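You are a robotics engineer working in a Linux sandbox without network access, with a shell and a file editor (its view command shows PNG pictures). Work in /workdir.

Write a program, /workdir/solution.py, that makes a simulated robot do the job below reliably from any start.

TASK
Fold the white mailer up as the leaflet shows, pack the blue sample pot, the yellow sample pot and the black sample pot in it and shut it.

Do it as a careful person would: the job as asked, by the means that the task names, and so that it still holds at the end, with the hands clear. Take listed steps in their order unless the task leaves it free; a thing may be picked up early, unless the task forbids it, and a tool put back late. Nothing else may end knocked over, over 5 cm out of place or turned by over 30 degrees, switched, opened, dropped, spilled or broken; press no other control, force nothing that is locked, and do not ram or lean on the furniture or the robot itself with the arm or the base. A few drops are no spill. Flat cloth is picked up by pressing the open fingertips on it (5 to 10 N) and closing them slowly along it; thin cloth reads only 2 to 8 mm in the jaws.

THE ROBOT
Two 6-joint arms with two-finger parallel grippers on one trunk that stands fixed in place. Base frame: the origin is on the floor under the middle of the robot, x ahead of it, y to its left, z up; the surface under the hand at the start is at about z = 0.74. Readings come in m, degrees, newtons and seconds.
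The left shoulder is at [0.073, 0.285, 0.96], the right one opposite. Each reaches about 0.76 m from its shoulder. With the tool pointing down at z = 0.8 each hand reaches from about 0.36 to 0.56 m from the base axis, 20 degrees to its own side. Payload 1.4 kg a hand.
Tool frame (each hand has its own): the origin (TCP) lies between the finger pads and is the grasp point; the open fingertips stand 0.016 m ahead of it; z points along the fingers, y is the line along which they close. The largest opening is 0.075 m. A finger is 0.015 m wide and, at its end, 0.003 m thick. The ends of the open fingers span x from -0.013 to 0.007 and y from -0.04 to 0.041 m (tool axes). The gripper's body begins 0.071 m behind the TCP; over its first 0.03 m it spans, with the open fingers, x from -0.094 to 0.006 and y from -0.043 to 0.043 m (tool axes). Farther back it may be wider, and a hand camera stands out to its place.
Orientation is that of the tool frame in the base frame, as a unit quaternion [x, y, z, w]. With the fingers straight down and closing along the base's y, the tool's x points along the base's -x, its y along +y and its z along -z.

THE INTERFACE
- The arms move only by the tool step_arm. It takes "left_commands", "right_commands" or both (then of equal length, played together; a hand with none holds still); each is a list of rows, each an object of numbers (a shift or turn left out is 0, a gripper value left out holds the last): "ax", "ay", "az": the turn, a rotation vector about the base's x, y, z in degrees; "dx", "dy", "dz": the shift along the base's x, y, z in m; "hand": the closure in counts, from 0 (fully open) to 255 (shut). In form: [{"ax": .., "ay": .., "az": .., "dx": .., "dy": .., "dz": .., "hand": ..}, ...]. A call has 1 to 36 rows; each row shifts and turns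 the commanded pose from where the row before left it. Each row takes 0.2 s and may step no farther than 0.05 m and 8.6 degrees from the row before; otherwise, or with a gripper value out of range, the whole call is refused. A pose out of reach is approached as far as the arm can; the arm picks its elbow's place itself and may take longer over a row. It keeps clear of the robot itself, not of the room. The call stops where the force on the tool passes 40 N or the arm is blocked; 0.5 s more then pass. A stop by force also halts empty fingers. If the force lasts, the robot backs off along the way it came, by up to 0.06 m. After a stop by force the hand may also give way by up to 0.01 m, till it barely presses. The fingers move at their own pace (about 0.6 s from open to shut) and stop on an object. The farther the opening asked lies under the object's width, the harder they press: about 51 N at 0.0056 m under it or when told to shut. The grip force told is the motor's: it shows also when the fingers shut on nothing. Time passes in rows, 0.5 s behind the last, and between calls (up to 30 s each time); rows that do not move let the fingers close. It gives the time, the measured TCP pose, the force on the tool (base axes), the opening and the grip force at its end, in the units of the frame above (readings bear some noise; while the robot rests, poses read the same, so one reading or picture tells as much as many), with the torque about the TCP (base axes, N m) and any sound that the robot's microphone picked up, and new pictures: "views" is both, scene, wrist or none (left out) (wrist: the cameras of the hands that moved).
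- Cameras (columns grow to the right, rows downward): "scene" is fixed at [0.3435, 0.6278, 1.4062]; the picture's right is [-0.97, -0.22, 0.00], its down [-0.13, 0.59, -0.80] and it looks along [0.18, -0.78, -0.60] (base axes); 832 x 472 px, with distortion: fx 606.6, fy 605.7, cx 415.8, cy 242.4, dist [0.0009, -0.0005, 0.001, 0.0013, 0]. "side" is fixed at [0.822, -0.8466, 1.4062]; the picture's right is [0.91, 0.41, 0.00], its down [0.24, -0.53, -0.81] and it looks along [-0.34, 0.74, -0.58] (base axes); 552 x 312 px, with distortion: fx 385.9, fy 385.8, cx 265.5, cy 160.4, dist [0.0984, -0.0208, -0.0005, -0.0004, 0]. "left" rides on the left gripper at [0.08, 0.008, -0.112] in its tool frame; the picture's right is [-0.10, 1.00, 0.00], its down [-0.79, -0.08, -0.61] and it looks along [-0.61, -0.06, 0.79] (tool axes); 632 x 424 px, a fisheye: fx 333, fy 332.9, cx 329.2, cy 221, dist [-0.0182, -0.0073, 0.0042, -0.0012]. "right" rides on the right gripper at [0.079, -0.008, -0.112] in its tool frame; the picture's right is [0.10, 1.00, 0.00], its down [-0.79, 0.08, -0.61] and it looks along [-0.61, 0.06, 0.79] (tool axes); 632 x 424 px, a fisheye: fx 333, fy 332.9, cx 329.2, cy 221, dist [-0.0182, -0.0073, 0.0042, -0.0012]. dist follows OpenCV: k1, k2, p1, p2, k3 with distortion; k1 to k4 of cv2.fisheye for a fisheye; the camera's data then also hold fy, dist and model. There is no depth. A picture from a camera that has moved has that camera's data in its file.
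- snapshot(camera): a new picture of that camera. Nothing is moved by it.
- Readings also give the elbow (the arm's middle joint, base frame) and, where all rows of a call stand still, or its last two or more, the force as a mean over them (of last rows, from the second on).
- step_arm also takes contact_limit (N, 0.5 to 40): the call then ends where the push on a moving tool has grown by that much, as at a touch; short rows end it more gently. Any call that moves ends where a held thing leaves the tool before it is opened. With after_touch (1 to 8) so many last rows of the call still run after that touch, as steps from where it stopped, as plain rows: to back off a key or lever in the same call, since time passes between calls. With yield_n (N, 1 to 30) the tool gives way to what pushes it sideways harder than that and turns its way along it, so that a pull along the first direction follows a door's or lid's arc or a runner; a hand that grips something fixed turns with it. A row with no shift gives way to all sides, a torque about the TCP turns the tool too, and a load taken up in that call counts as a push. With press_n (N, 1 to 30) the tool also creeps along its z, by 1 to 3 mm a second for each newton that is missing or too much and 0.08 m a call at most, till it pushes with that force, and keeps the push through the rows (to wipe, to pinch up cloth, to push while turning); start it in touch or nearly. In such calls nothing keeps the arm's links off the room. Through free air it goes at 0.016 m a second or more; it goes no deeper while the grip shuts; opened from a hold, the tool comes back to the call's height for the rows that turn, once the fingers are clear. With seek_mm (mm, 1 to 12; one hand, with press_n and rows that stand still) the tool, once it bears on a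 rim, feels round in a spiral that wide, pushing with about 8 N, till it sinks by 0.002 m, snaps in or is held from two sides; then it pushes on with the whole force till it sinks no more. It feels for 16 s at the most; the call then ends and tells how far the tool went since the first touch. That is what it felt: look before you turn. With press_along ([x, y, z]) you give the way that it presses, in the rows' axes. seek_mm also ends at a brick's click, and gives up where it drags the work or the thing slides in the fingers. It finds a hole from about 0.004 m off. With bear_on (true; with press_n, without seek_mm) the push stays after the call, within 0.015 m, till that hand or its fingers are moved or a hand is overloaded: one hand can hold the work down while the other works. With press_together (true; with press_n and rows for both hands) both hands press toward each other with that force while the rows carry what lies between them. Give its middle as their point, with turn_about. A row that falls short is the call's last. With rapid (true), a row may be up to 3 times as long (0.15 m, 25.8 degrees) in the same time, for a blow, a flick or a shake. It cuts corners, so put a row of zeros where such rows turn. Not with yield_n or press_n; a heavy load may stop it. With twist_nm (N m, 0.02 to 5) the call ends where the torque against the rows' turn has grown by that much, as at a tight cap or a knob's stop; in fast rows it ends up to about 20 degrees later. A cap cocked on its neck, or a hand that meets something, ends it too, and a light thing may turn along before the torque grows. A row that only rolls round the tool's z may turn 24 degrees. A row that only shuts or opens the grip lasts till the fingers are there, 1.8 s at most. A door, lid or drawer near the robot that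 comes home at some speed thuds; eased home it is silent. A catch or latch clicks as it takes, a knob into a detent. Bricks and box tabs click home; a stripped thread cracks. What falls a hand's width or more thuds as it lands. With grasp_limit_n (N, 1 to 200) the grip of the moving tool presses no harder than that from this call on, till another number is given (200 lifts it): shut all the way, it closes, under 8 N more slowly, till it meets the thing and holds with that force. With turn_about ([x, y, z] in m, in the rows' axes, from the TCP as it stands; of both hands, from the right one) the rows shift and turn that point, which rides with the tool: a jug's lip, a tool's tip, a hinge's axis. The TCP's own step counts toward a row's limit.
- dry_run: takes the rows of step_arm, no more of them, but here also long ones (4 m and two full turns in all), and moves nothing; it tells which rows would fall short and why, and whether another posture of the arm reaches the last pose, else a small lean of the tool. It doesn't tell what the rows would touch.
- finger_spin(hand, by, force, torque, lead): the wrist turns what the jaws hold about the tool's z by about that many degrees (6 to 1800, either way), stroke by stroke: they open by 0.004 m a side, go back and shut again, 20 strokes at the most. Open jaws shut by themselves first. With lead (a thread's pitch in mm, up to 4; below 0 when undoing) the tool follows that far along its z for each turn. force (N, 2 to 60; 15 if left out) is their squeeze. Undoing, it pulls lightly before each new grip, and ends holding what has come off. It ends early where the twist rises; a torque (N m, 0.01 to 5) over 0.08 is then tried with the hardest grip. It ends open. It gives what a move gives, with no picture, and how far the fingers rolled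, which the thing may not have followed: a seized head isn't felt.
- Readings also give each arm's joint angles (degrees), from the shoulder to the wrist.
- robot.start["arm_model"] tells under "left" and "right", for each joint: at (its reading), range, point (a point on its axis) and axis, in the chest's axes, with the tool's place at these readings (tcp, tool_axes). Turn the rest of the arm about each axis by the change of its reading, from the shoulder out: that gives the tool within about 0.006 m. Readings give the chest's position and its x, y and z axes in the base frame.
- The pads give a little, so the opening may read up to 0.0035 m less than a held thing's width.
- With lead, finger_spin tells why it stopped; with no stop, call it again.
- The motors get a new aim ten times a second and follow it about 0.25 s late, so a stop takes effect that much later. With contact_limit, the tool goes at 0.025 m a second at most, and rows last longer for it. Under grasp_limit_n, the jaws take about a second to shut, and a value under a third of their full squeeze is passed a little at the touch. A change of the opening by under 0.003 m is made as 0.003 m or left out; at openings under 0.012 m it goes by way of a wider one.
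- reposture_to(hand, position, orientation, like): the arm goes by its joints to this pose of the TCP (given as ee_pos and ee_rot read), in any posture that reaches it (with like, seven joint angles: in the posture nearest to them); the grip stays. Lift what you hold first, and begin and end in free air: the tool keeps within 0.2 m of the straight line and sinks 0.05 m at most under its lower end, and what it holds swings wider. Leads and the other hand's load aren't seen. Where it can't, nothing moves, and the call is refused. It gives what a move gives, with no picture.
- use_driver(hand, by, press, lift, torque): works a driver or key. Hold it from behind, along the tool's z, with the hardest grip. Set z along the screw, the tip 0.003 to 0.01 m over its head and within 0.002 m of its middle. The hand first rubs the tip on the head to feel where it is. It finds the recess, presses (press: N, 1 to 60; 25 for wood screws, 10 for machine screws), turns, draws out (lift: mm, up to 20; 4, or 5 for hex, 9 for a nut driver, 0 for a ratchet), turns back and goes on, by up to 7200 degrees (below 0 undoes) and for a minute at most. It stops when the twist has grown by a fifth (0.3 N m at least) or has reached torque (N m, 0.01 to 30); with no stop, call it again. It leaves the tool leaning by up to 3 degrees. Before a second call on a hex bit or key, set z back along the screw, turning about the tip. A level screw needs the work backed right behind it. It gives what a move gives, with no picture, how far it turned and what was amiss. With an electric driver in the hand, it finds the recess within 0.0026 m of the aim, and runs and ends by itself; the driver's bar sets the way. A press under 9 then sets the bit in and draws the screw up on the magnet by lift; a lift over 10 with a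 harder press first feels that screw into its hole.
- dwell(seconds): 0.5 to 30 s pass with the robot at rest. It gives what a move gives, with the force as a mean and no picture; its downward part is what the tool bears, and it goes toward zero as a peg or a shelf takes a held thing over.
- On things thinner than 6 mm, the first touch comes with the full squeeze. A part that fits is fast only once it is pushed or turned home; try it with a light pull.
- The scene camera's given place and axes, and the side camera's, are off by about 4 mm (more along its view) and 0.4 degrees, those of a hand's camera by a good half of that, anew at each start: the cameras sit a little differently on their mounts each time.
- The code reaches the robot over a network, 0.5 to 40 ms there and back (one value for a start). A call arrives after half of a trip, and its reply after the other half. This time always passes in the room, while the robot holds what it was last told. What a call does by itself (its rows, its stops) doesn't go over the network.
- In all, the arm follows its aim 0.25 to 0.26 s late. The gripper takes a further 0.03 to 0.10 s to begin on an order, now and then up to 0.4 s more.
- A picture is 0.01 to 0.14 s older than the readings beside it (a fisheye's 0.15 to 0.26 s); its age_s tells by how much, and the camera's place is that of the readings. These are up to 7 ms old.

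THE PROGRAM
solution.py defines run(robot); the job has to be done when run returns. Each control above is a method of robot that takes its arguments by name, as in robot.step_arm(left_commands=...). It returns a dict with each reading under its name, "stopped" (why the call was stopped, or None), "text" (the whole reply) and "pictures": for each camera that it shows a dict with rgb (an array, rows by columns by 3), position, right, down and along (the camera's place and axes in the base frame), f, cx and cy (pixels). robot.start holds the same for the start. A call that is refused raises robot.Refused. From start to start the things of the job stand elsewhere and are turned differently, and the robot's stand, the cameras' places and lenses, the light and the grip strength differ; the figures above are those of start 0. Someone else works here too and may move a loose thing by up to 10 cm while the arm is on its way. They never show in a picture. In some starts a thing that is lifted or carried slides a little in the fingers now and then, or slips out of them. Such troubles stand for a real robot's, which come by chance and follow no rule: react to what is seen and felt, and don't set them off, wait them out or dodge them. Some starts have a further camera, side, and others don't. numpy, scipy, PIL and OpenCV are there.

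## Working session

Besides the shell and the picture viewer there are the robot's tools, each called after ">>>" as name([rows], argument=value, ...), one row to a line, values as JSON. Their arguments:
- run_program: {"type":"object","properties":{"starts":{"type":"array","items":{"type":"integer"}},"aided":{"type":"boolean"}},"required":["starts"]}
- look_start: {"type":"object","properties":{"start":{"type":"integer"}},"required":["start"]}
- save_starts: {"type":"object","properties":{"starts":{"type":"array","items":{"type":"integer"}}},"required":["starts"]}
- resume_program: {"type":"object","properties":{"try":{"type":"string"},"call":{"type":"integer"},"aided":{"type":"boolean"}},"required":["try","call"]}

Start 0 reads:
time_s: 0.0
left_ee_pos: [0.2745, -0.0089, 0.9532]
left_ee_rot: [0.001, 1.0, -0.003, 0.005]
left_ft_force: [-0.1, 0.2, -0.3]
left_torque: [-0.02, 0.0, -0.04]
left_gripper_width: 0.0749
left_finger_force: 0.0
left_joint angles: [50.2, 29.0, 0.0, 74.0, 76.3, 90.3, 50.0]
left_elbow: [0.155, 0.186, 1.1911]
right_ee_pos: [0.3358, -0.3595, 0.9524]
right_ee_rot: [-0.003, 1.0, 0.002, 0.004]
right_ft_force: [-0.1, 0.1, 0.7]
right_torque: [0.0, -0.04, 0.02]
right_gripper_width: 0.0749
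right_finger_force: 0.1
right_joint angles: [-10.6, 11.5, 0.0, 98.1, 70.0, 89.7, -11.1]
right_elbow: [0.131, -0.3129, 1.2188]
chest position: [0.0001, 0.0001, 0.9601]
chest axes: [[1.0, 0.0, 0.0], [0.0, 1.0, 0.0], [0.0, 0.0, 1.0]]
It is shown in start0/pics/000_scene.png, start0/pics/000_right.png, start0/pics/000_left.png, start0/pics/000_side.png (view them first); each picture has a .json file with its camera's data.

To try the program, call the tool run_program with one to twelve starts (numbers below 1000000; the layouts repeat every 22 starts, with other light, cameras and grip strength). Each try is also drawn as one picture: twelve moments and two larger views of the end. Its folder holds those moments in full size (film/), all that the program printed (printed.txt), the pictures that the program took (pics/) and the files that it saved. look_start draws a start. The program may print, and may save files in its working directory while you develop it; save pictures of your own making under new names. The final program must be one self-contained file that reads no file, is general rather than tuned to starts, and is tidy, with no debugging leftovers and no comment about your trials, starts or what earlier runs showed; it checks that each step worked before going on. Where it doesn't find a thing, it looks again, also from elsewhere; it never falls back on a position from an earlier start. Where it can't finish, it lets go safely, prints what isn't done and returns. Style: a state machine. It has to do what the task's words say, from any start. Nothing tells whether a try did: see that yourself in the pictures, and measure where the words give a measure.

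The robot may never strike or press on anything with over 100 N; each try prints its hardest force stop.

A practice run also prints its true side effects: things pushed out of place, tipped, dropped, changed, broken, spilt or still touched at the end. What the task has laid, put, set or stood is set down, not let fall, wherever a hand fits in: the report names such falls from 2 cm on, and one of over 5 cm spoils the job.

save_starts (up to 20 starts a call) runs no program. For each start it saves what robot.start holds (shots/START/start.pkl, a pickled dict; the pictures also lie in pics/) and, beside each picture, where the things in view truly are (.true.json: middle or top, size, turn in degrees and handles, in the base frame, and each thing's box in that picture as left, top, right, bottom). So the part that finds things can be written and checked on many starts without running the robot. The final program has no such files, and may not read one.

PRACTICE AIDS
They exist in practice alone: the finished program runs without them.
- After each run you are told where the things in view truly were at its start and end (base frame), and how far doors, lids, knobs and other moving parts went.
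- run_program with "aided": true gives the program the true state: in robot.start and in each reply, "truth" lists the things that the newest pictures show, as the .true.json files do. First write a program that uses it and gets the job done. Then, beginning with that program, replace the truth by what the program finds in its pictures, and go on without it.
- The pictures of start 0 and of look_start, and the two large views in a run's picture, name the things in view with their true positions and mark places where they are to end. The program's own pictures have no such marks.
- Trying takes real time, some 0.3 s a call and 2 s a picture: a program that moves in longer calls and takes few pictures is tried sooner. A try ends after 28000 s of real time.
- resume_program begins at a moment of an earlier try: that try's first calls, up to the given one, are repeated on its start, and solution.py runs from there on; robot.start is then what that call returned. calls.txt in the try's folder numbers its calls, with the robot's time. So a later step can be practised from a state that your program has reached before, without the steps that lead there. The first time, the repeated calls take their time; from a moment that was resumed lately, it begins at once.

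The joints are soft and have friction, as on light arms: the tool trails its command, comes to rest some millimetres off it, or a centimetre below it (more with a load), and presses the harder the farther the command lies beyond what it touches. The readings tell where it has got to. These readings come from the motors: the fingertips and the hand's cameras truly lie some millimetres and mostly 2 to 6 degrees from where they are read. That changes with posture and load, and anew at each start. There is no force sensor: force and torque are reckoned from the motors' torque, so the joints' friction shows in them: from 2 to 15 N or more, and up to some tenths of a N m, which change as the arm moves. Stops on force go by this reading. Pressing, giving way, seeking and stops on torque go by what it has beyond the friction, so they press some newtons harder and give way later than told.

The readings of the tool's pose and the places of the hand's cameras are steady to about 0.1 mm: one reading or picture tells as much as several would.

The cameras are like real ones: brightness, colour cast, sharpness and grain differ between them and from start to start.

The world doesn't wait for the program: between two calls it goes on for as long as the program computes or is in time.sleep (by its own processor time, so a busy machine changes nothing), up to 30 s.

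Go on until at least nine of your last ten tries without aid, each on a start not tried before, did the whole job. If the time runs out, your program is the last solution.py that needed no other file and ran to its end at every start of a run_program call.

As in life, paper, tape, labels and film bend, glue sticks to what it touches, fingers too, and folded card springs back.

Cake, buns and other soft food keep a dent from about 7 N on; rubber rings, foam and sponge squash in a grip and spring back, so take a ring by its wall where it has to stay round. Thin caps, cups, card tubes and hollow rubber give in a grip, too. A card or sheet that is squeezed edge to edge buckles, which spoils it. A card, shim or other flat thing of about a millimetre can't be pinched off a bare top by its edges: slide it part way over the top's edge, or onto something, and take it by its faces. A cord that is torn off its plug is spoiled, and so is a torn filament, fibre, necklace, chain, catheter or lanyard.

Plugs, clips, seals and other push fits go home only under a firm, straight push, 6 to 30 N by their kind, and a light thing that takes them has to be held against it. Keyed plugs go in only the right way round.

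```bash
cd /workdir; ls -laR . | head -60; nproc; free -g; python3 -c "import cv2, scipy, numpy; print(cv2.__version__, scipy.__version__, numpy.__version__)"
```

```text
.:
total 16
drwxr-xr-x  4 agent agent 4096 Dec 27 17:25 .
drwxr-xr-x 22 root  root  4096 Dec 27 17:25 ..
drwxr-xr-x  2 agent agent 4096 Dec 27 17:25 pics
drwxr-xr-x  3 agent agent 4096 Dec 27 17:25 start0

./pics:
total 8
drwxr-xr-x 2 agent agent 4096 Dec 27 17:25 .
drwxr-xr-x 4 agent agent 4096 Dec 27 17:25 ..

./start0:
total 12
drwxr-xr-x 3 agent agent 4096 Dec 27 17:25 .
drwxr-xr-x 4 agent agent 4096 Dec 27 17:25 ..
drwxr-xr-x 2 agent agent 4096 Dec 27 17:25 pics

./start0/pics:
total 1456
drwxr-xr-x 2 agent agent   4096 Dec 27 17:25 .
drwxr-xr-x 3 agent agent   4096 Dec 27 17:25 ..
-rw-r--r-- 1 agent agent    279 Jan  1  1970 000_left.json
-rw-r--r-- 1 agent agent 335479 Jan  1  1970 000_left.png
-rw-r--r-- 1 agent agent    276 Jan  1  1970 000_right.json
-rw-r--r-- 1 agent agent 347506 Jan  1  1970 000_right.png
-rw-r--r-- 1 agent agent    273 Jan  1  1970 000_scene.json
-rw-r--r-- 1 agent agent 492885 Jan  1  1970 000_scene.png
-rw-r--r-- 1 agent agent    276 Jan  1  1970 000_side.json
-rw-r--r-- 1 agent agent 284763 Jan  1  1970 000_side.png
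2
               total        used        free      shared  buff/cache   available
Mem:               3           0           3           0           0           3
Swap:              0           0           0
4.12.0 1.16.1 2.3.5
```

View /workdir/start0/pics/000_scene.png

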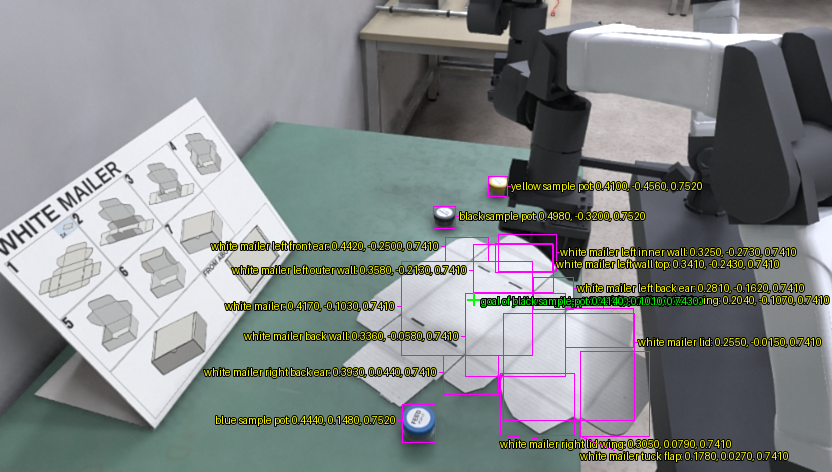

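View /workdir/start0/pics/000_right.png

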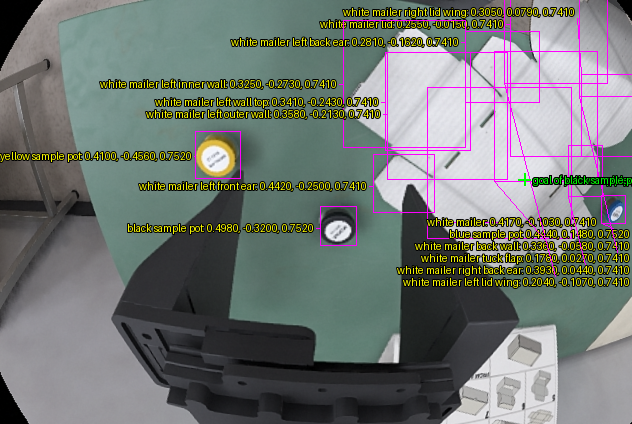

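View /workdir/start0/pics/000_left.png

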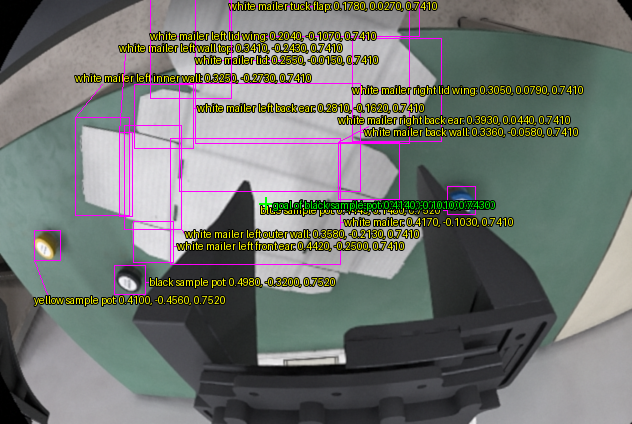

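View /workdir/start0/pics/000_side.png

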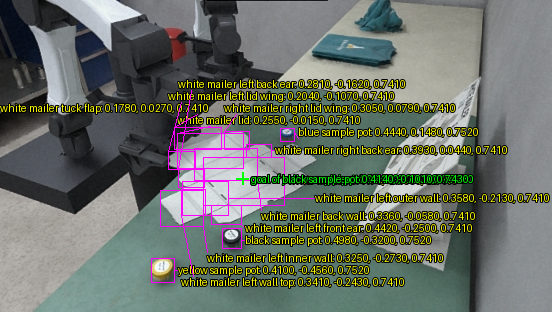

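>>> save_starts(starts=[0,1,2,3,4,5,6,7,8,9,10,11,12,13,14,15,16,17,18,19])

```text
shots/0: start.pkl, pics/000_scene.true.json, pics/000_right.true.json, pics/000_left.true.json, pics/000_side.true.json
shots/1: start.pkl, pics/000_scene.true.json, pics/000_right.true.json, pics/000_left.true.json, pics/000_side.true.json
shots/2: start.pkl, pics/000_scene.true.json, pics/000_right.true.json, pics/000_left.true.json, pics/000_side.true.json
shots/3: start.pkl, pics/000_scene.true.json, pics/000_right.true.json, pics/000_left.true.json, pics/000_side.true.json
shots/4: start.pkl, pics/000_scene.true.json, pics/000_right.true.json, pics/000_left.true.json, pics/000_side.true.json
shots/5: start.pkl, pics/000_scene.true.json, pics/000_right.true.json, pics/000_left.true.json, pics/000_side.true.json
shots/6: start.pkl, pics/000_scene.true.json, pics/000_right.true.json, pics/000_left.true.json, pics/000_side.true.json
shots/7: start.pkl, pics/000_scene.true.json, pics/000_right.true.json, pics/000_left.true.json, pics/000_side.true.json
shots/8: start.pkl, pics/000_scene.true.json, pics/000_right.true.json, pics/000_left.true.json, pics/000_side.true.json
shots/9: start.pkl, pics/000_scene.true.json, pics/000_right.true.json, pics/000_left.true.json, pics/000_side.true.json
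shots/10: start.pkl, pics/000_scene.true.json, pics/000_right.true.json, pics/000_left.true.json, pics/000_side.true.json
shots/11: start.pkl, pics/000_scene.true.json, pics/000_right.true.json, pics/000_left.true.json, pics/000_side.true.json
shots/12: start.pkl, pics/000_scene.true.json, pics/000_right.true.json, pics/000_left.true.json, pics/000_side.true.json
shots/13: start.pkl, pics/000_scene.true.json, pics/000_right.true.json, pics/000_left.true.json, pics/000_side.true.json
shots/14: start.pkl, pics/000_scene.true.json, pics/000_right.true.json, pics/000_left.true.json, pics/000_side.true.json
shots/15: start.pkl, pics/000_scene.true.json, pics/000_right.true.json, pics/000_left.true.json, pics/000_side.true.json
shots/16: start.pkl, pics/000_scene.true.json, pics/000_right.true.json, pics/000_left.true.json, pics/000_side.true.json
shots/17: start.pkl, pics/000_scene.true.json, pics/000_right.true.json, pics/000_left.true.json, pics/000_side.true.json
shots/18: start.pkl, pics/000_scene.true.json, pics/000_right.true.json, pics/000_left.true.json, pics/000_side.true.json
shots/19: start.pkl, pics/000_scene.true.json, pics/000_right.true.json, pics/000_left.true.json, pics/000_side.true.json
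```

```bash
cd /workdir; cat start0/pics/*.json; ls -R shots | head -40
```

```text
{"position": [0.1939, -0.0012, 1.0644], "right": [0.1011, 0.9949, -0.0051], "down": [0.7811, -0.0762, 0.6197], "along": [0.6162, -0.0666, -0.7848], "f": 333.0, "cx": 329.2, "cy": 221.0, "fy": 332.9, "dist": [-0.0182, -0.0073, 0.0042, -0.0012], "model": "fisheye", "age_s": 0.196}{"position": [0.2555, -0.3679, 1.0637], "right": [-0.104, 0.9946, 0.0031], "down": [0.7821, 0.0799, 0.6181], "along": [0.6144, 0.0667, -0.7862], "f": 333.0, "cx": 329.2, "cy": 221.0, "fy": 332.9, "dist": [-0.0182, -0.0073, 0.0042, -0.0012], "model": "fisheye", "age_s": 0.214}{"position": [0.3435, 0.6278, 1.4062], "right": [-0.975, -0.2221, 0.0], "down": [-0.1339, 0.5878, -0.7979], "along": [0.1772, -0.778, -0.6028], "f": 606.6, "cx": 415.8, "cy": 242.4, "fy": 605.7, "dist": [0.0009, -0.0005, 0.001, 0.0013, 0], "model": "radial", "age_s": 0.04}{"position": [0.822, -0.8466, 1.4062], "right": [0.9107, 0.413, 0.0], "down": [0.2394, -0.5279, -0.8149], "along": [-0.3365, 0.7421, -0.5796], "f": 385.9, "cx": 265.5, "cy": 160.4, "fy": 385.8, "dist": [0.0984, -0.0208, -0.0005, -0.0004, 0], "model": "radial", "age_s": 0.033}shots:
0
1
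10
11
12
13
14
15
16
17
18
19
2
3
4
5
6
7
8
9

shots/0:
pics
start.pkl

shots/0/pics:
000_left.json
000_left.png
000_left.true.json
000_right.json
000_right.png
000_right.true.json
000_scene.json
000_scene.png
000_scene.true.json
000_side.json
000_side.png
000_side.true.json
```

```bash
cd /workdir; cat shots/0/pics/000_scene.true.json; echo; python3 -c "
import pickle
s=pickle.load(open('shots/0/start.pkl','rb'))
for k,v in s.items():
    if k!='pictures': print(k, v)
print(s['pictures'].keys()); print({k:(v if k!='rgb' else v.shape) for k,v in s['pictures']['left'].items()})
"
```

```text
{"time_s": 0.0, "things": [{"name": "white mailer", "centre": [0.417, -0.103, 0.741], "size": [0.186, 0.123, 0.003], "yaw": 61.0, "tilt": 0, "foot_top_z": [0.74, 0.743], "box": [401, 261, 532, 355]}, {"name": "blue sample pot", "centre": [0.444, 0.148, 0.752], "size": [0.043, 0.043, 0.024], "yaw": -98.0, "tilt": 0, "foot_top_z": [0.74, 0.764], "box": [402, 404, 435, 442]}, {"name": "white mailer inside", "top": [0.414, -0.101, 0.743], "size": [0.142, 0.096], "yaw": 61.0}, {"name": "yellow sample pot", "centre": [0.41, -0.456, 0.752], "size": [0.043, 0.043, 0.024], "yaw": -54.0, "tilt": 0, "foot_top_z": [0.74, 0.764], "box": [488, 176, 507, 196]}, {"name": "black sample pot", "centre": [0.498, -0.32, 0.752], "size": [0.043, 0.043, 0.024], "yaw": -34.0, "tilt": 0, "foot_top_z": [0.74, 0.764], "box": [433, 206, 455, 228]}, {"name": "white mailer lid", "centre": [0.255, -0.015, 0.741], "moves": "turns", "axis": [0.48, 0.88, 0.0], "pivot": [0.308, -0.043, 0.741], "now": -0.0, "shut_open": [90.0, 0.0], "box": [503, 313, 634, 420]}, {"name": "white mailer right lid wing", "centre": [0.305, 0.079, 0.741], "handles": [[0.305, 0.104, 0.741]], "moves": "turns", "axis": [0.88, -0.48, 0.0], "pivot":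 [0.296, 0.057, 0.741], "now": 0.0, "shut_open": [90.0, 0.0], "box": [500, 373, 574, 435]}, {"name": "white mailer back wall", "centre": [0.336, -0.058, 0.741], "moves": "turns", "axis": [0.48, 0.88, 0.0], "pivot": [0.363, -0.073, 0.741], "now": -0.0, "shut_open": [90.0, 0.0], "box": [465, 293, 565, 376]}, {"name": "white mailer left inner wall", "centre": [0.325, -0.273, 0.741], "handles": [[0.313, -0.294, 0.741]], "moves": "turns", "axis": [-0.88, 0.48, 0.0], "pivot": [0.339, -0.246, 0.741], "now": 0.0, "shut_open": [90.0, 0.0], "box": [498, 234, 556, 271]}, {"name": "white mailer tuck flap", "centre": [0.178, 0.027, 0.741], "handles": [[0.161, 0.037, 0.741]], "moves": "turns", "axis": [0.48, 0.88, 0.0], "pivot": [0.203, 0.014, 0.741], "now": -0.0, "shut_open": [90.0, 0.0], "box": [580, 351, 649, 436]}, {"name": "white mailer left wall top", "centre": [0.341, -0.243, 0.741], "moves": "turns", "axis": [-0.88, 0.48, 0.0], "pivot": [0.343, -0.24, 0.741], "now": 0.0, "shut_open": [90.0, 0.0], "box": [495, 243, 552, 272]}, {"name": "white mailer right back ear", "centre": [0.393, 0.044, 0.741], "handles": [[0.407, 0.062, 0.741]], "moves": "turns", "axis": [0.88, -0.48, 0.0], "pivot": [0.378, 0.021, 0.741], "now": 0.0, "shut_open": [90.0, 0.0], "box": [443, 355, 498, 394]}, {"name": "white mailer left lid wing", "centre": [0.204, -0.107, 0.741], "handles": [[0.182, -0.12, 0.741]], "moves": "turns", "axis": [-0.88, 0.48, 0.0], "pivot": [0.218, -0.087, 0.741], "now": 0.0, "shut_open": [90.0, 0.0], "box": [565, 308, 633, 347]}, {"name": "white mailer left outer wall", "centre": [0.358, -0.213, 0.741], "moves": "turns", "axis": [-0.88, 0.48, 0.0], "pivot": [0.373, -0.185, 0.741], "now": 0.0, "shut_open": [90.0, 0.0], "box": [473, 244, 553, 292]}, {"name": "white mailer left front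 ear", "centre": [0.442, -0.25, 0.741], "handles": [[0.428, -0.267, 0.741]], "moves": "turns", "axis": [-0.88, 0.48, 0.0], "pivot": [0.457, -0.227, 0.741], "now": -0.0, "shut_open": [90.0, 0.0], "box": [445, 237, 488, 261]}, {"name": "white mailer left back ear", "centre": [0.281, -0.162, 0.741], "handles": [[0.274, -0.183, 0.741]], "moves": "turns", "axis": [-0.88, 0.48, 0.0], "pivot": [0.292, -0.137, 0.741], "now": 0.0, "shut_open": [90.0, 0.0], "box": [533, 277, 573, 309]}]}
stopped None
text time_s: 0.0
left_ee_pos: [0.2745, -0.0089, 0.9532]
left_ee_rot: [0.001, 1.0, -0.003, 0.005]
left_ft_force: [-0.1, 0.2, -0.3]
left_torque: [-0.02, 0.0, -0.04]
left_gripper_width: 0.0749
left_finger_force: 0.0
left_joint angles: [50.2, 29.0, 0.0, 74.0, 76.3, 90.3, 50.0]
left_elbow: [0.155, 0.186, 1.1911]
right_ee_pos: [0.3358, -0.3595, 0.9524]
right_ee_rot: [-0.003, 1.0, 0.002, 0.004]
right_ft_force: [-0.1, 0.1, 0.7]
right_torque: [0.0, -0.04, 0.02]
right_gripper_width: 0.0749
right_finger_force: 0.1
right_joint angles: [-10.6, 11.5, 0.0, 98.1, 70.0, 89.7, -11.1]
right_elbow: [0.131, -0.3129, 1.2188]
chest position: [0.0001, 0.0001, 0.9601]
chest axes: [[1.0, 0.0, 0.0], [0.0, 1.0, 0.0], [0.0, 0.0, 1.0]]
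time_s 0.0
left_ee_pos [0.2745, -0.0089, 0.9532]
left_ee_rot [0.001, 1.0, -0.003, 0.005]
left_ft_force [-0.1, 0.2, -0.3]
left_torque [-0.02, 0.0, -0.04]
left_gripper_width 0.0749
left_finger_force 0.0
left_joint angles [50.2, 29.0, 0.0, 74.0, 76.3, 90.3, 50.0]
left_elbow [0.155, 0.186, 1.1911]
right_ee_pos [0.3358, -0.3595, 0.9524]
right_ee_rot [-0.003, 1.0, 0.002, 0.004]
right_ft_force [-0.1, 0.1, 0.7]
right_torque [0.0, -0.04, 0.02]
right_gripper_width 0.0749
right_finger_force 0.1
right_joint angles [-10.6, 11.5, 0.0, 98.1, 70.0, 89.7, -11.1]
right_elbow [0.131, -0.3129, 1.2188]
chest position [0.0001, 0.0001, 0.9601]
chest axes [[1.0, 0.0, 0.0], [0.0, 1.0, 0.0], [0.0, 0.0, 1.0]]
arm_model {'left': {'at': [50.17, 29.0, 0.0, 74.01, 76.32, 90.26, 50.03], 'range': [[-148.0, 173.0], [-88.0, 118.0], [0.0, 0.0], [2.0, 175.0], [-88.0, 88.0], [2.0, 178.0], [-118.0, 118.0]], 'point': [[0.06, 0.3, -0.0409], [0.0728, 0.2846, 0.0], [0.0728, 0.2846, 0.0], [0.1548, 0.1863, 0.2309], [0.3163, -0.0074, 0.2342], [0.3422, -0.0383, 0.1607], [0.3173, -0.0082, 0.1249]], 'axis': [[0.0, 0.0, -1.0], [0.768, 0.6405, 0.0], [0.0, 0.0, 0.0], [0.768, 0.6405, 0.0], [0.768, 0.6405, 0.0], [0.6404, -0.7679, 0.0117], [-0.0109, 0.0061, 0.9999]], 'slides': [False, False, False, False, False, False, False], 'tcp': [0.2747, -0.0089, -0.0066], 'tool_axes': [[-0.9999, 0.0025, -0.0109], [0.0026, 1.0, -0.0061], [0.0109, -0.0061, -0.9999]]}, 'right': {'at': [-10.64, 11.47, 0.0, 98.1, 69.98, 89.68, -11.07], 'range': [[-148.0, 173.0], [-88.0, 118.0], [0.0, 0.0], [2.0, 175.0], [-88.0, 88.0], [2.0, 178.0], [-118.0, 118.0]], 'point': [[0.06, -0.3, -0.0409], [0.0797, -0.3037, 0.0], [0.0797, -0.3037, 0.0], [0.1313, -0.3134, 0.2587], [0.3779, -0.3597, 0.2332], [0.4173, -0.3671, 0.1595], [0.3788, -0.3597, 0.1239]], 'axis':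 [[0.0, 0.0, 1.0], [0.1846, 0.9828, 0.0], [0.0, 0.0, 0.0], [0.1846, 0.9828, 0.0], [0.1846, 0.9828, 0.0], [-0.9828, 0.1846, -0.0079], [0.0088, 0.004, -1.0]], 'slides': [False, False, False, False, False, False, False], 'tcp': [0.3359, -0.3595, -0.0075], 'tool_axes': [[-0.9999, -0.0076, -0.0089], [-0.0076, 1.0, 0.0039], [0.0088, 0.004, -1.0]]}}
dict_keys(['scene', 'right', 'left', 'side'])
{'position': array([ 0.1939, -0.0012,  1.0644]), 'right': array([ 0.1011,  0.9949, -0.0051]), 'down': array([ 0.7811, -0.0762,  0.6197]), 'along': array([ 0.6162, -0.0666, -0.7848]), 'f': 333.0, 'cx': 329.2, 'cy': 221.0, 'fy': 332.9, 'dist': array([-0.0182, -0.0073,  0.0042, -0.0012]), 'model': 'fisheye', 'age_s': 0.196, 'rgb': (424, 632, 3)}
```

View /workdir/shots/0/pics/000_scene.png

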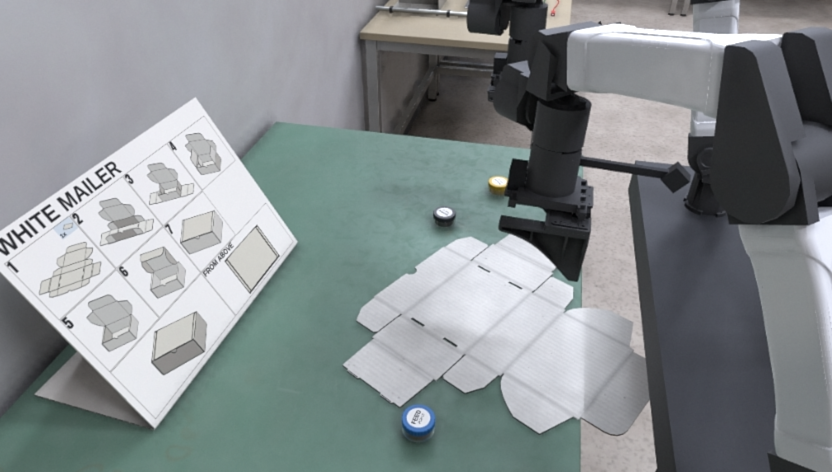

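>>> save_starts(starts=[20,21,22,23])

```text
shots/20: start.pkl, pics/000_scene.true.json, pics/000_right.true.json, pics/000_left.true.json, pics/000_side.true.json
shots/21: start.pkl, pics/000_scene.true.json, pics/000_right.true.json, pics/000_left.true.json, pics/000_side.true.json
shots/22: start.pkl, pics/000_scene.true.json, pics/000_right.true.json, pics/000_left.true.json, pics/000_side.true.json
shots/23: start.pkl, pics/000_scene.true.json, pics/000_right.true.json, pics/000_left.true.json, pics/000_side.true.json
```

```bash
cd /workdir; mkdir -p dev; cat > dev/mont.py <<'E'
import sys, cv2, numpy as np
def mont(files, out, cols, w=None, labels=None):
    ims=[cv2.imread(f) if isinstance(f,str) else f for f in files]
    h0,w0=ims[0].shape[:2]
    w=w or w0; h=int(h0*w/w0)
    rows=(len(ims)+cols-1)//cols
    M=np.zeros((rows*h,cols*w,3),np.uint8)
    for i,im in enumerate(ims):
        if im is None: continue
        s=min(w/im.shape[1],h/im.shape[0])
        im=cv2.resize(im,(int(im.shape[1]*s),int(im.shape[0]*s)),interpolation=cv2.INTER_AREA if s<1 else cv2.INTER_CUBIC)
        if labels: cv2.putText(im,str(labels[i]),(4,16),0,0.5,(0,255,255),1,cv2.LINE_AA)
        M[i//cols*h:i//cols*h+im.shape[0],i%cols*w:i%cols*w+im.shape[1]]=im
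    cv2.imwrite(out,M)
E
python3 -c "
import sys; sys.path.insert(0,'dev')
from mont import *
mont([f'shots/{i}/pics/000_scene.png' for i in range(12)],'dev/m1.png',3,620,list(range(12)))
mont([f'shots/{i}/pics/000_scene.png' for i in range(12,24)],'dev/m2.png',3,620,list(range(12,24)))
im=cv2.imread('shots/0/pics/000_scene.png')
src=np.float32([[-20,240],[196,98],[297,243],[155,428]]);dst=np.float32([[0,0],[1200,0],[1200,850],[0,850]])
cv2.imwrite('dev/leaf.png',cv2.warpPerspective(im,cv2.getPerspectiveTransform(src,dst),(1200,850),flags=cv2.INTER_CUBIC))
import json,glob
for i in range(24):
    T={}
    for f in glob.glob(f'shots/{i}/pics/*.true.json'):
        for t in json.load(open(f))['things']: T[t['name']]=t
    m=T.get('white mailer')
    import pickle
    s=pickle.load(open(f'shots/{i}/start.pkl','rb'))
    print(i,m['centre'],m['size'],m['yaw'],T['white mailer inside']['size'],[(k.split()[0],v['centre'][:2],v['size'][0],v['size'][2]) for k,v in T.items() if 'pot' in k], [k for k in T if 'mailer' not in k and 'pot' not in k],'side' in s['pictures'], s['left_ee_pos'], s['right_ee_pos'])
"
```

```text
0 [0.417, -0.103, 0.741] [0.186, 0.123, 0.003] 61.0 [0.142, 0.096] [('blue', [0.444, 0.148], 0.043, 0.024), ('yellow', [0.41, -0.456], 0.043, 0.024), ('black', [0.498, -0.32], 0.043, 0.024)] [] True [0.2745, -0.0089, 0.9532] [0.3358, -0.3595, 0.9524]
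1 [0.452, 0.123, 0.741] [0.186, 0.123, 0.003] -71.0 [0.142, 0.096] [('blue', [0.558, 0.372], 0.043, 0.024), ('yellow', [0.564, -0.135], 0.043, 0.024), ('black', [0.472, -0.194], 0.043, 0.024)] [] True [0.3184, 0.234, 0.9513] [0.2834, -0.4341, 1.0145]
2 [0.322, 0.064, 0.741] [0.186, 0.123, 0.003] -87.0 [0.142, 0.096] [('blue', [0.557, 0.288], 0.043, 0.024), ('yellow', [0.468, -0.166], 0.043, 0.024), ('black', [0.585, -0.104], 0.043, 0.024)] [] True [0.3013, 0.1473, 0.9779] [0.2741, -0.4468, 1.0092]
3 [0.448, -0.006, 0.741] [0.186, 0.123, 0.003] -110.0 [0.142, 0.096] [('blue', [0.448, 0.297], 0.043, 0.024), ('yellow', [0.303, -0.274], 0.043, 0.024), ('black', [0.512, -0.209], 0.043, 0.024)] [] True [0.3204, 0.0917, 0.9742] [0.2978, -0.1515, 1.0146]
4 [0.427, -0.021, 0.741] [0.186, 0.123, 0.003] -105.0 [0.142, 0.096] [('blue', [0.575, 0.373], 0.043, 0.024), ('yellow', [0.455, -0.353], 0.043, 0.024), ('black', [0.515, -0.263], 0.043, 0.024)] [] True [0.3143, 0.1199, 0.9525] [0.3475, -0.1877, 0.9524]
5 [0.441, 0.146, 0.741] [0.186, 0.123, 0.003] 99.0 [0.142, 0.096] [('blue', [0.616, 0.36], 0.043, 0.024), ('yellow', [0.573, -0.091], 0.043, 0.024), ('black', [0.513, -0.16], 0.043, 0.024)] [] True [0.35, 0.2481, 0.9522] [0.2876, -0.4258, 1.0176]
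6 [0.449, -0.068, 0.741] [0.186, 0.123, 0.003] -14.0 [0.142, 0.096] [('blue', [0.325, 0.289], 0.043, 0.024), ('yellow', [0.414, -0.277], 0.043, 0.024), ('black', [0.347, -0.359], 0.043, 0.024)] [] True [0.2716, 0.0476, 0.9526] [0.3294, -0.2184, 0.9524]
7 [0.431, 0.142, 0.741] [0.186, 0.123, 0.003] -103.0 [0.142, 0.096] [('blue', [0.529, 0.451], 0.043, 0.024), ('yellow', [0.501, -0.094], 0.043, 0.024), ('black', [0.678, -0.238], 0.043, 0.024)] [] True [0.3346, 0.2045, 0.9801] [0.3613, -0.4743, 0.9497]
8 [0.543, 0.158, 0.741] [0.186, 0.123, 0.003] 87.0 [0.142, 0.096] [('blue', [0.393, 0.35], 0.043, 0.024), ('yellow', [0.659, -0.275], 0.043, 0.024), ('black', [0.451, -0.215], 0.043, 0.024)] [] True [0.3466, 0.2389, 0.9523] [0.2678, -0.0592, 0.9827]
9 [0.367, -0.077, 0.741] [0.186, 0.123, 0.003] -57.0 [0.142, 0.096] [('blue', [0.37, 0.309], 0.043, 0.024), ('yellow', [0.583, -0.261], 0.043, 0.024), ('black', [0.548, -0.378], 0.043, 0.024)] [] True [0.3231, 0.0811, 0.9522] [0.2956, -0.2568, 0.9885]
10 [0.412, -0.077, 0.741] [0.186, 0.123, 0.003] -106.0 [0.142, 0.096] [('blue', [0.348, 0.216], 0.043, 0.024), ('yellow', [0.345, -0.417], 0.043, 0.024), ('black', [0.464, -0.329], 0.043, 0.024)] [] True [0.2698, 0.0498, 0.952] [0.2995, -0.262, 0.9515]
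11 [0.419, -0.021, 0.741] [0.186, 0.123, 0.003] 11.0 [0.142, 0.096] [('blue', [0.412, 0.362], 0.043, 0.024), ('yellow', [0.439, -0.28], 0.043, 0.024), ('black', [0.346, -0.315], 0.043, 0.024)] [] True [0.2602, 0.0778, 0.994] [0.3538, -0.1768, 0.9524]
12 [0.444, 0.037, 0.741] [0.186, 0.123, 0.003] -73.0 [0.142, 0.096] [('blue', [0.575, 0.356], 0.043, 0.024), ('yellow', [0.63, -0.191], 0.043, 0.024), ('black', [0.718, -0.178], 0.043, 0.024)] [] True [0.3107, 0.1213, 0.952] [0.2653, -0.4571, 1.0053]
13 [0.372, -0.089, 0.741] [0.186, 0.123, 0.003] -84.0 [0.142, 0.096] [('blue', [0.261, 0.186], 0.043, 0.024), ('yellow', [0.3, -0.402], 0.043, 0.024), ('black', [0.395, -0.406], 0.043, 0.024)] [] True [0.2702, 0.0264, 0.9788] [0.3554, -0.308, 0.9526]
14 [0.505, 0.151, 0.741] [0.186, 0.123, 0.003] 147.0 [0.142, 0.096] [('blue', [0.425, 0.482], 0.043, 0.024), ('yellow', [0.349, -0.338], 0.043, 0.024), ('black', [0.583, -0.189], 0.043, 0.024)] [] True [0.2945, 0.1601, 1.008] [0.2686, -0.0532, 0.9522]
15 [0.462, -0.026, 0.741] [0.186, 0.123, 0.003] -42.0 [0.142, 0.096] [('blue', [0.417, 0.255], 0.043, 0.024), ('yellow', [0.507, -0.317], 0.043, 0.024), ('black', [0.338, -0.285], 0.043, 0.024)] [] True [0.2689, 0.0561, 0.9528] [0.3195, -0.2316, 0.9525]
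16 [0.488, -0.087, 0.741] [0.186, 0.123, 0.003] -17.0 [0.142, 0.096] [('blue', [0.256, 0.108], 0.043, 0.024), ('yellow', [0.372, -0.419], 0.043, 0.024), ('black', [0.571, -0.359], 0.043, 0.024)] [] True [0.2711, 0.0412, 0.9528] [0.29, -0.3019, 0.9821]
17 [0.447, 0.221, 0.741] [0.186, 0.123, 0.003] 85.0 [0.142, 0.096] [('blue', [0.26, 0.444], 0.043, 0.024), ('yellow', [0.435, -0.225], 0.043, 0.024), ('black', [0.592, -0.186], 0.043, 0.024)] [] True [0.3293, 0.2663, 0.9523] [0.2683, -0.0528, 0.9527]
18 [0.472, 0.069, 0.741] [0.186, 0.123, 0.003] 161.0 [0.142, 0.096] [('blue', [0.457, 0.253], 0.043, 0.024), ('yellow', [0.656, -0.401], 0.043, 0.024), ('black', [0.444, -0.396], 0.043, 0.024)] [] True [0.3172, 0.1007, 0.9531] [0.2444, -0.4879, 1.0034]
19 [0.394, -0.077, 0.741] [0.186, 0.123, 0.003] -58.0 [0.142, 0.096] [('blue', [0.426, 0.182], 0.043, 0.024), ('yellow', [0.3, -0.312], 0.043, 0.024), ('black', [0.354, -0.438], 0.043, 0.024)] [] True [0.2758, -0.0019, 0.9534] [0.3108, -0.2427, 1.0157]
20 [0.555, 0.092, 0.741] [0.186, 0.123, 0.003] 79.0 [0.142, 0.096] [('blue', [0.473, 0.445], 0.043, 0.024), ('yellow', [0.563, -0.227], 0.043, 0.024), ('black', [0.657, -0.267], 0.043, 0.024)] [] True [0.3328, 0.2035, 0.9538] [0.3423, -0.5063, 0.953]
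21 [0.446, -0.058, 0.741] [0.186, 0.123, 0.003] 4.0 [0.142, 0.096] [('blue', [0.27, 0.347], 0.043, 0.024), ('yellow', [0.394, -0.329], 0.043, 0.024), ('black', [0.429, -0.26], 0.043, 0.024)] [] True [0.2645, 0.0747, 0.9971] [0.3226, -0.2283, 0.9526]
22 [0.417, -0.103, 0.741] [0.186, 0.123, 0.003] 61.0 [0.142, 0.096] [('blue', [0.444, 0.148], 0.043, 0.024), ('yellow', [0.41, -0.456], 0.043, 0.024), ('black', [0.498, -0.32], 0.043, 0.024)] [] True [0.2745, 0.0111, 0.9531] [0.3435, -0.3472, 0.973]
23 [0.452, 0.123, 0.741] [0.186, 0.123, 0.003] -71.0 [0.142, 0.096] [('blue', [0.558, 0.372], 0.043, 0.024), ('yellow', [0.564, -0.135], 0.043, 0.024), ('black', [0.472, -0.194], 0.043, 0.024)] [] True [0.3441, 0.1937, 0.9518] [0.2834, -0.434, 0.9973]
```

View /workdir/dev/m1.png

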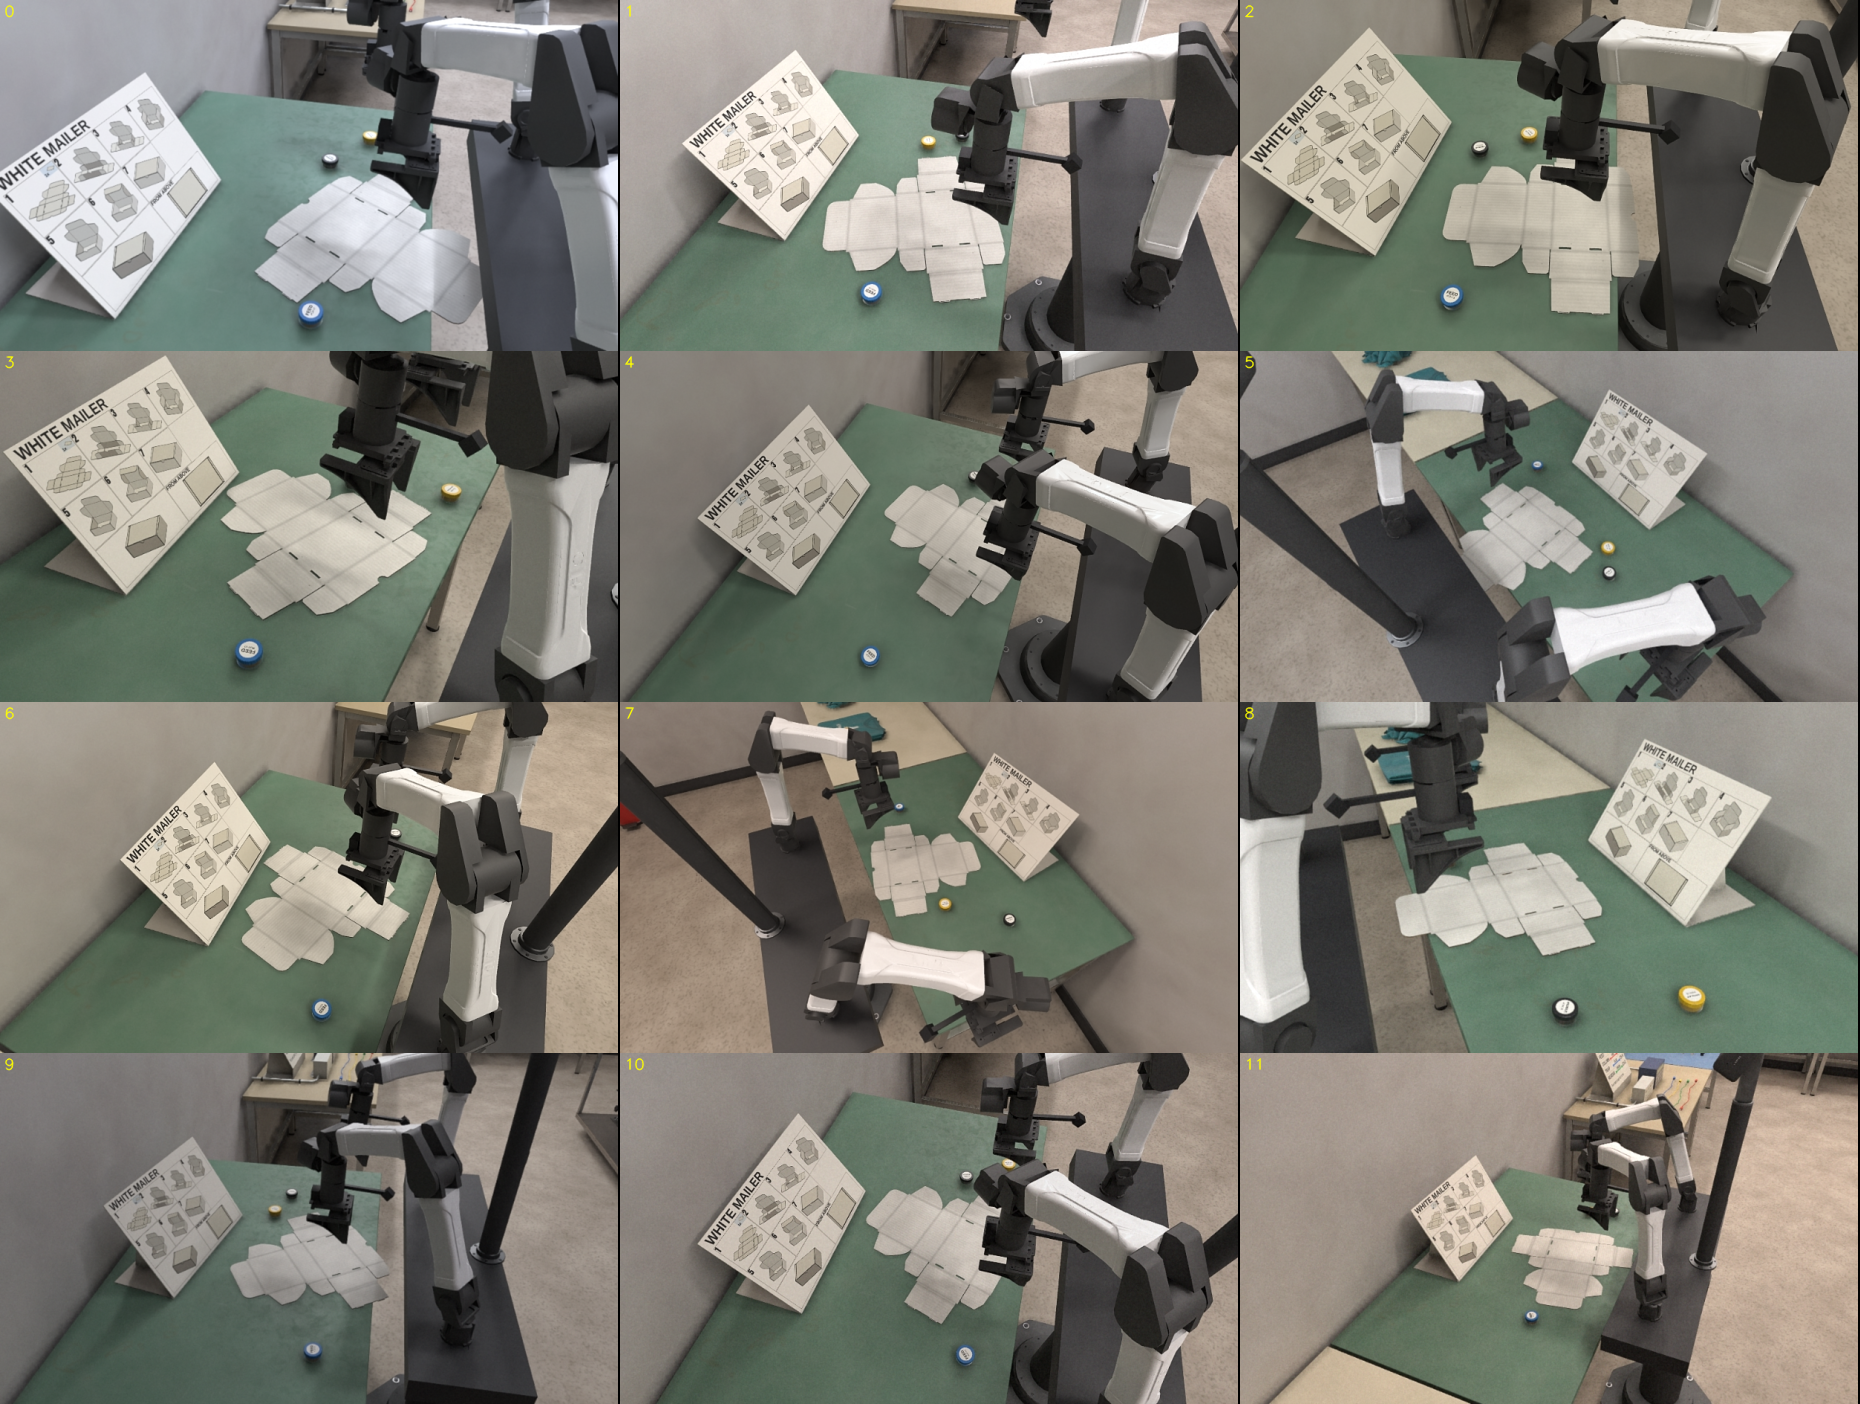

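View /workdir/dev/leaf.png

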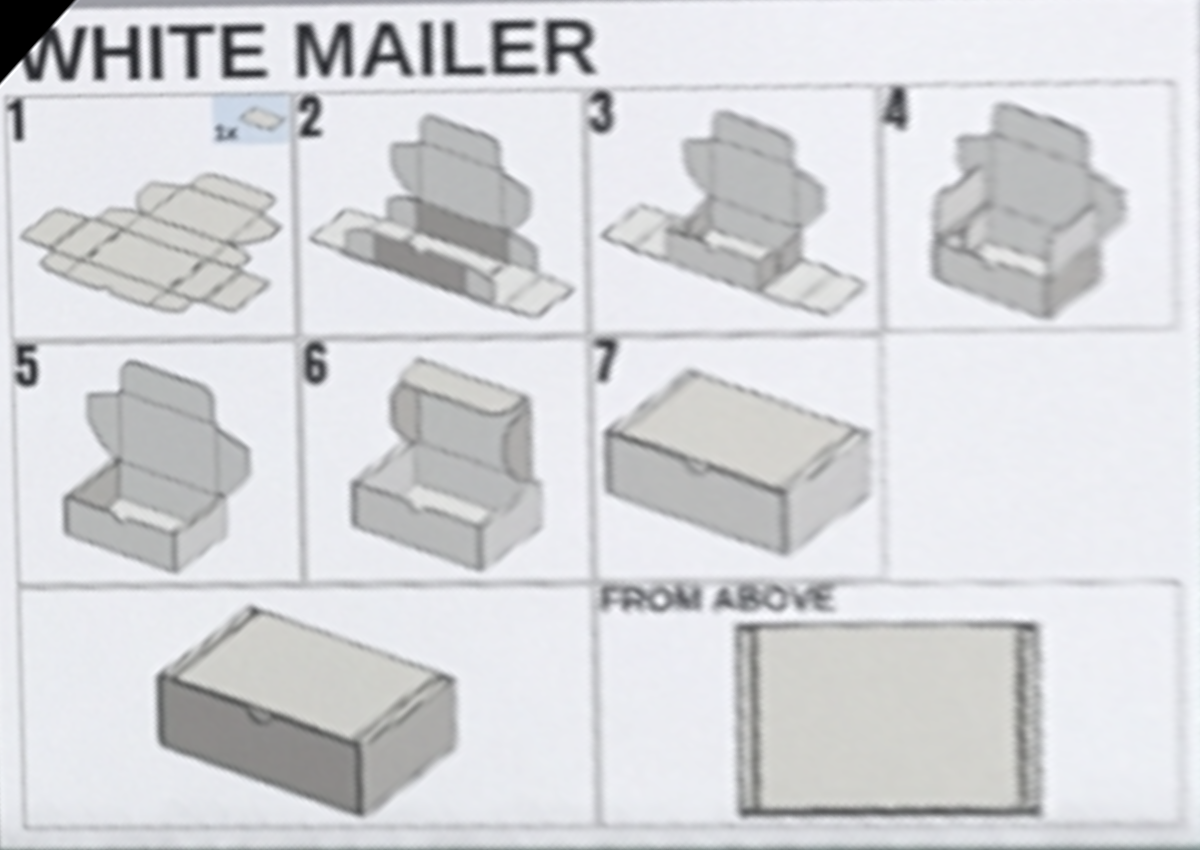

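```bash
cd /workdir; cat > dev/geo.py <<'E'
import json,glob,pickle,numpy as np,cv2
from collections import defaultdict
def truth(i):
    T={}
    for f in glob.glob(f'shots/{i}/pics/*.true.json'):
        for t in json.load(open(f))['things']: T[t['name']]=t
    return T
def project(c,P):
    P=np.asarray(P,float)-c['position']
    x,y,z=P@c['right'],P@c['down'],P@c['along']
    d=c['dist']
    if c['model']=='fisheye':
        r=np.hypot(x,y)+1e-12; th=np.arctan2(r,z); t=th*(1+d[0]*th**2+d[1]*th**4+d[2]*th**6+d[3]*th**8)
        a,b=x/r*t,y/r*t
    else:
        x,y=x/z,y/z; r2=x*x+y*y; k=1+d[0]*r2+d[1]*r2**2+d[4]*r2**3
        a=x*k+2*d[2]*x*y+d[3]*(r2+2*x*x); b=y*k+d[2]*(r2+2*y*y)+2*d[3]*x*y
    return np.stack([c['f']*a+c['cx'],c['fy']*b+c['cy']],-1)
if __name__=='__main__':
    D=defaultdict(lambda:defaultdict(list))
    poses={}
    for i in range(22):
        T=truth(i); m=T['white mailer']; c=np.array(m['centre'][:2]); a=np.radians(m['yaw'])
        # refine yaw by tuck flap
        k=T.get('white mailer tuck flap')
        if k: v=np.array(k['centre'][:2])-c; a=np.arctan2(v[1],v[0])-np.pi/2
        poses[i]=(c,a)
        R=np.array([[np.cos(a),np.sin(a)],[-np.sin(a),np.cos(a)]])
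        for n,t in T.items():
            if 'mailer' not in n: continue
            for key in('centre','pivot','top'):
                if key in t: D[n][key].append(R@(np.array(t[key][:2])-c))
            if 'handles' in t: D[n]['h'].append(R@(np.array(t['handles'][0][:2])-c))
            if 'axis' in t: D[n]['axis'].append(R@np.array(t['axis'][:2])/1000)
    for n in sorted(D): print(n,{k:(np.round(np.mean(v,0)*1000,1).tolist(),round(float(np.std(v,0).max()*1000),1)) for k,v in D[n].items()})
    outs=[]
    for i in (8,3,2):
        s=pickle.load(open(f'shots/{i}/start.pkl','rb')); c,a=poses[i]
        u,v=np.meshgrid(np.arange(-0.25,0.25,0.0005),np.arange(0.35,-0.15,-0.0005))
        P=np.stack([c[0]+u*np.cos(a)-v*np.sin(a),c[1]+u*np.sin(a)+v*np.cos(a),u*0+0.743],-1)
        cam=s['pictures']['scene']; q=project(cam,P).astype(np.float32)
        outs.append(cv2.remap(cam['rgb'][...,::-1],q[...,0],q[...,1],cv2.INTER_CUBIC))
    o=np.hstack(outs[:2])
    cv2.imwrite('dev/rect.png',o)
E
python3 dev/geo.py
```

```text
white mailer {'centre': ([0.0, 0.0], 0.0)}
white mailer back wall {'centre': ([-0.1, 93.3], 0.6), 'pivot': ([-0.1, 61.6], 0.5), 'axis': ([1.0, 0.0], 0.0)}
white mailer front wall {'centre': ([0.0, -92.7], 0.5), 'pivot': ([-0.1, -61.4], 0.4), 'axis': ([-1.0, -0.0], 0.0)}
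white mailer inside {'top': ([-0.2, 4.0], 0.4)}
white mailer left back ear {'centre': ([-117.5, 91.6], 0.6), 'pivot': ([-90.0, 93.6], 0.6), 'h': ([-139.5, 87.6], 0.7), 'axis': ([-0.0, 1.0], 0.0)}
white mailer left front ear {'centre': ([-117.5, -91.7], 0.6), 'pivot': ([-90.0, -93.7], 0.5), 'h': ([-139.5, -87.6], 0.6), 'axis': ([-0.0, 1.0], 0.0)}
white mailer left inner wall {'centre': ([-194.0, -0.0], 0.8), 'pivot': ([-163.1, 0.1], 0.7), 'h': ([-217.3, 0.1], 0.9), 'axis': ([-0.0, 1.0], 0.0)}
white mailer left lid wing {'centre': ([-105.6, 185.4], 0.7), 'pivot': ([-82.1, 182.8], 0.8), 'h': ([-128.1, 198.2], 0.9), 'axis': ([-0.0, 1.0], 0.0)}
white mailer left outer wall {'centre': ([-125.1, -0.1], 0.7), 'pivot': ([-93.3, 0.0], 0.5), 'axis': ([-0.0, 1.0], 0.0)}
white mailer left wall top {'centre': ([-159.9, 0.1], 0.7), 'pivot': ([-156.2, -0.1], 0.7), 'axis': ([-0.0, 1.0], 0.0)}
white mailer lid {'centre': ([-0.4, 184.5], 0.8), 'pivot': ([-0.3, 124.5], 0.7), 'axis': ([1.0, 0.0], 0.0)}
white mailer right back ear {'centre': ([117.4, 91.8], 0.6), 'pivot': ([89.9, 93.8], 0.5), 'h': ([139.4, 87.9], 0.7), 'axis': ([0.0, -1.0], 0.0)}
white mailer right front ear {'centre': ([117.4, -91.6], 0.6), 'pivot': ([89.9, -93.7], 0.6), 'h': ([139.3, -87.8], 0.7), 'axis': ([0.0, -1.0], 0.0)}
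white mailer right inner wall {'centre': ([194.1, 0.1], 0.9), 'pivot': ([163.0, 0.1], 0.6), 'h': ([217.3, 0.3], 0.8), 'axis': ([0.0, -1.0], 0.0)}
white mailer right lid wing {'centre': ([105.4, 185.7], 0.6), 'pivot': ([82.0, 182.9], 0.6), 'h': ([127.8, 198.5], 0.7), 'axis': ([0.0, -1.0], 0.0)}
white mailer right outer wall {'centre': ([124.9, 0.1], 0.7), 'pivot': ([93.2, 0.0], 0.6), 'axis': ([0.0, -1.0], 0.0)}
white mailer right wall top {'centre': ([159.9, -0.1], 0.8), 'pivot': ([156.3, -0.2], 0.7), 'axis': ([-0.0, -1.0], 0.0)}
white mailer tuck flap {'centre': ([0.0, 272.1], 0.4), 'pivot': ([-0.4, 244.0], 0.4), 'h': ([-0.0, 292.3], 0.5), 'axis': ([1.0, 0.0], 0.0)}
```

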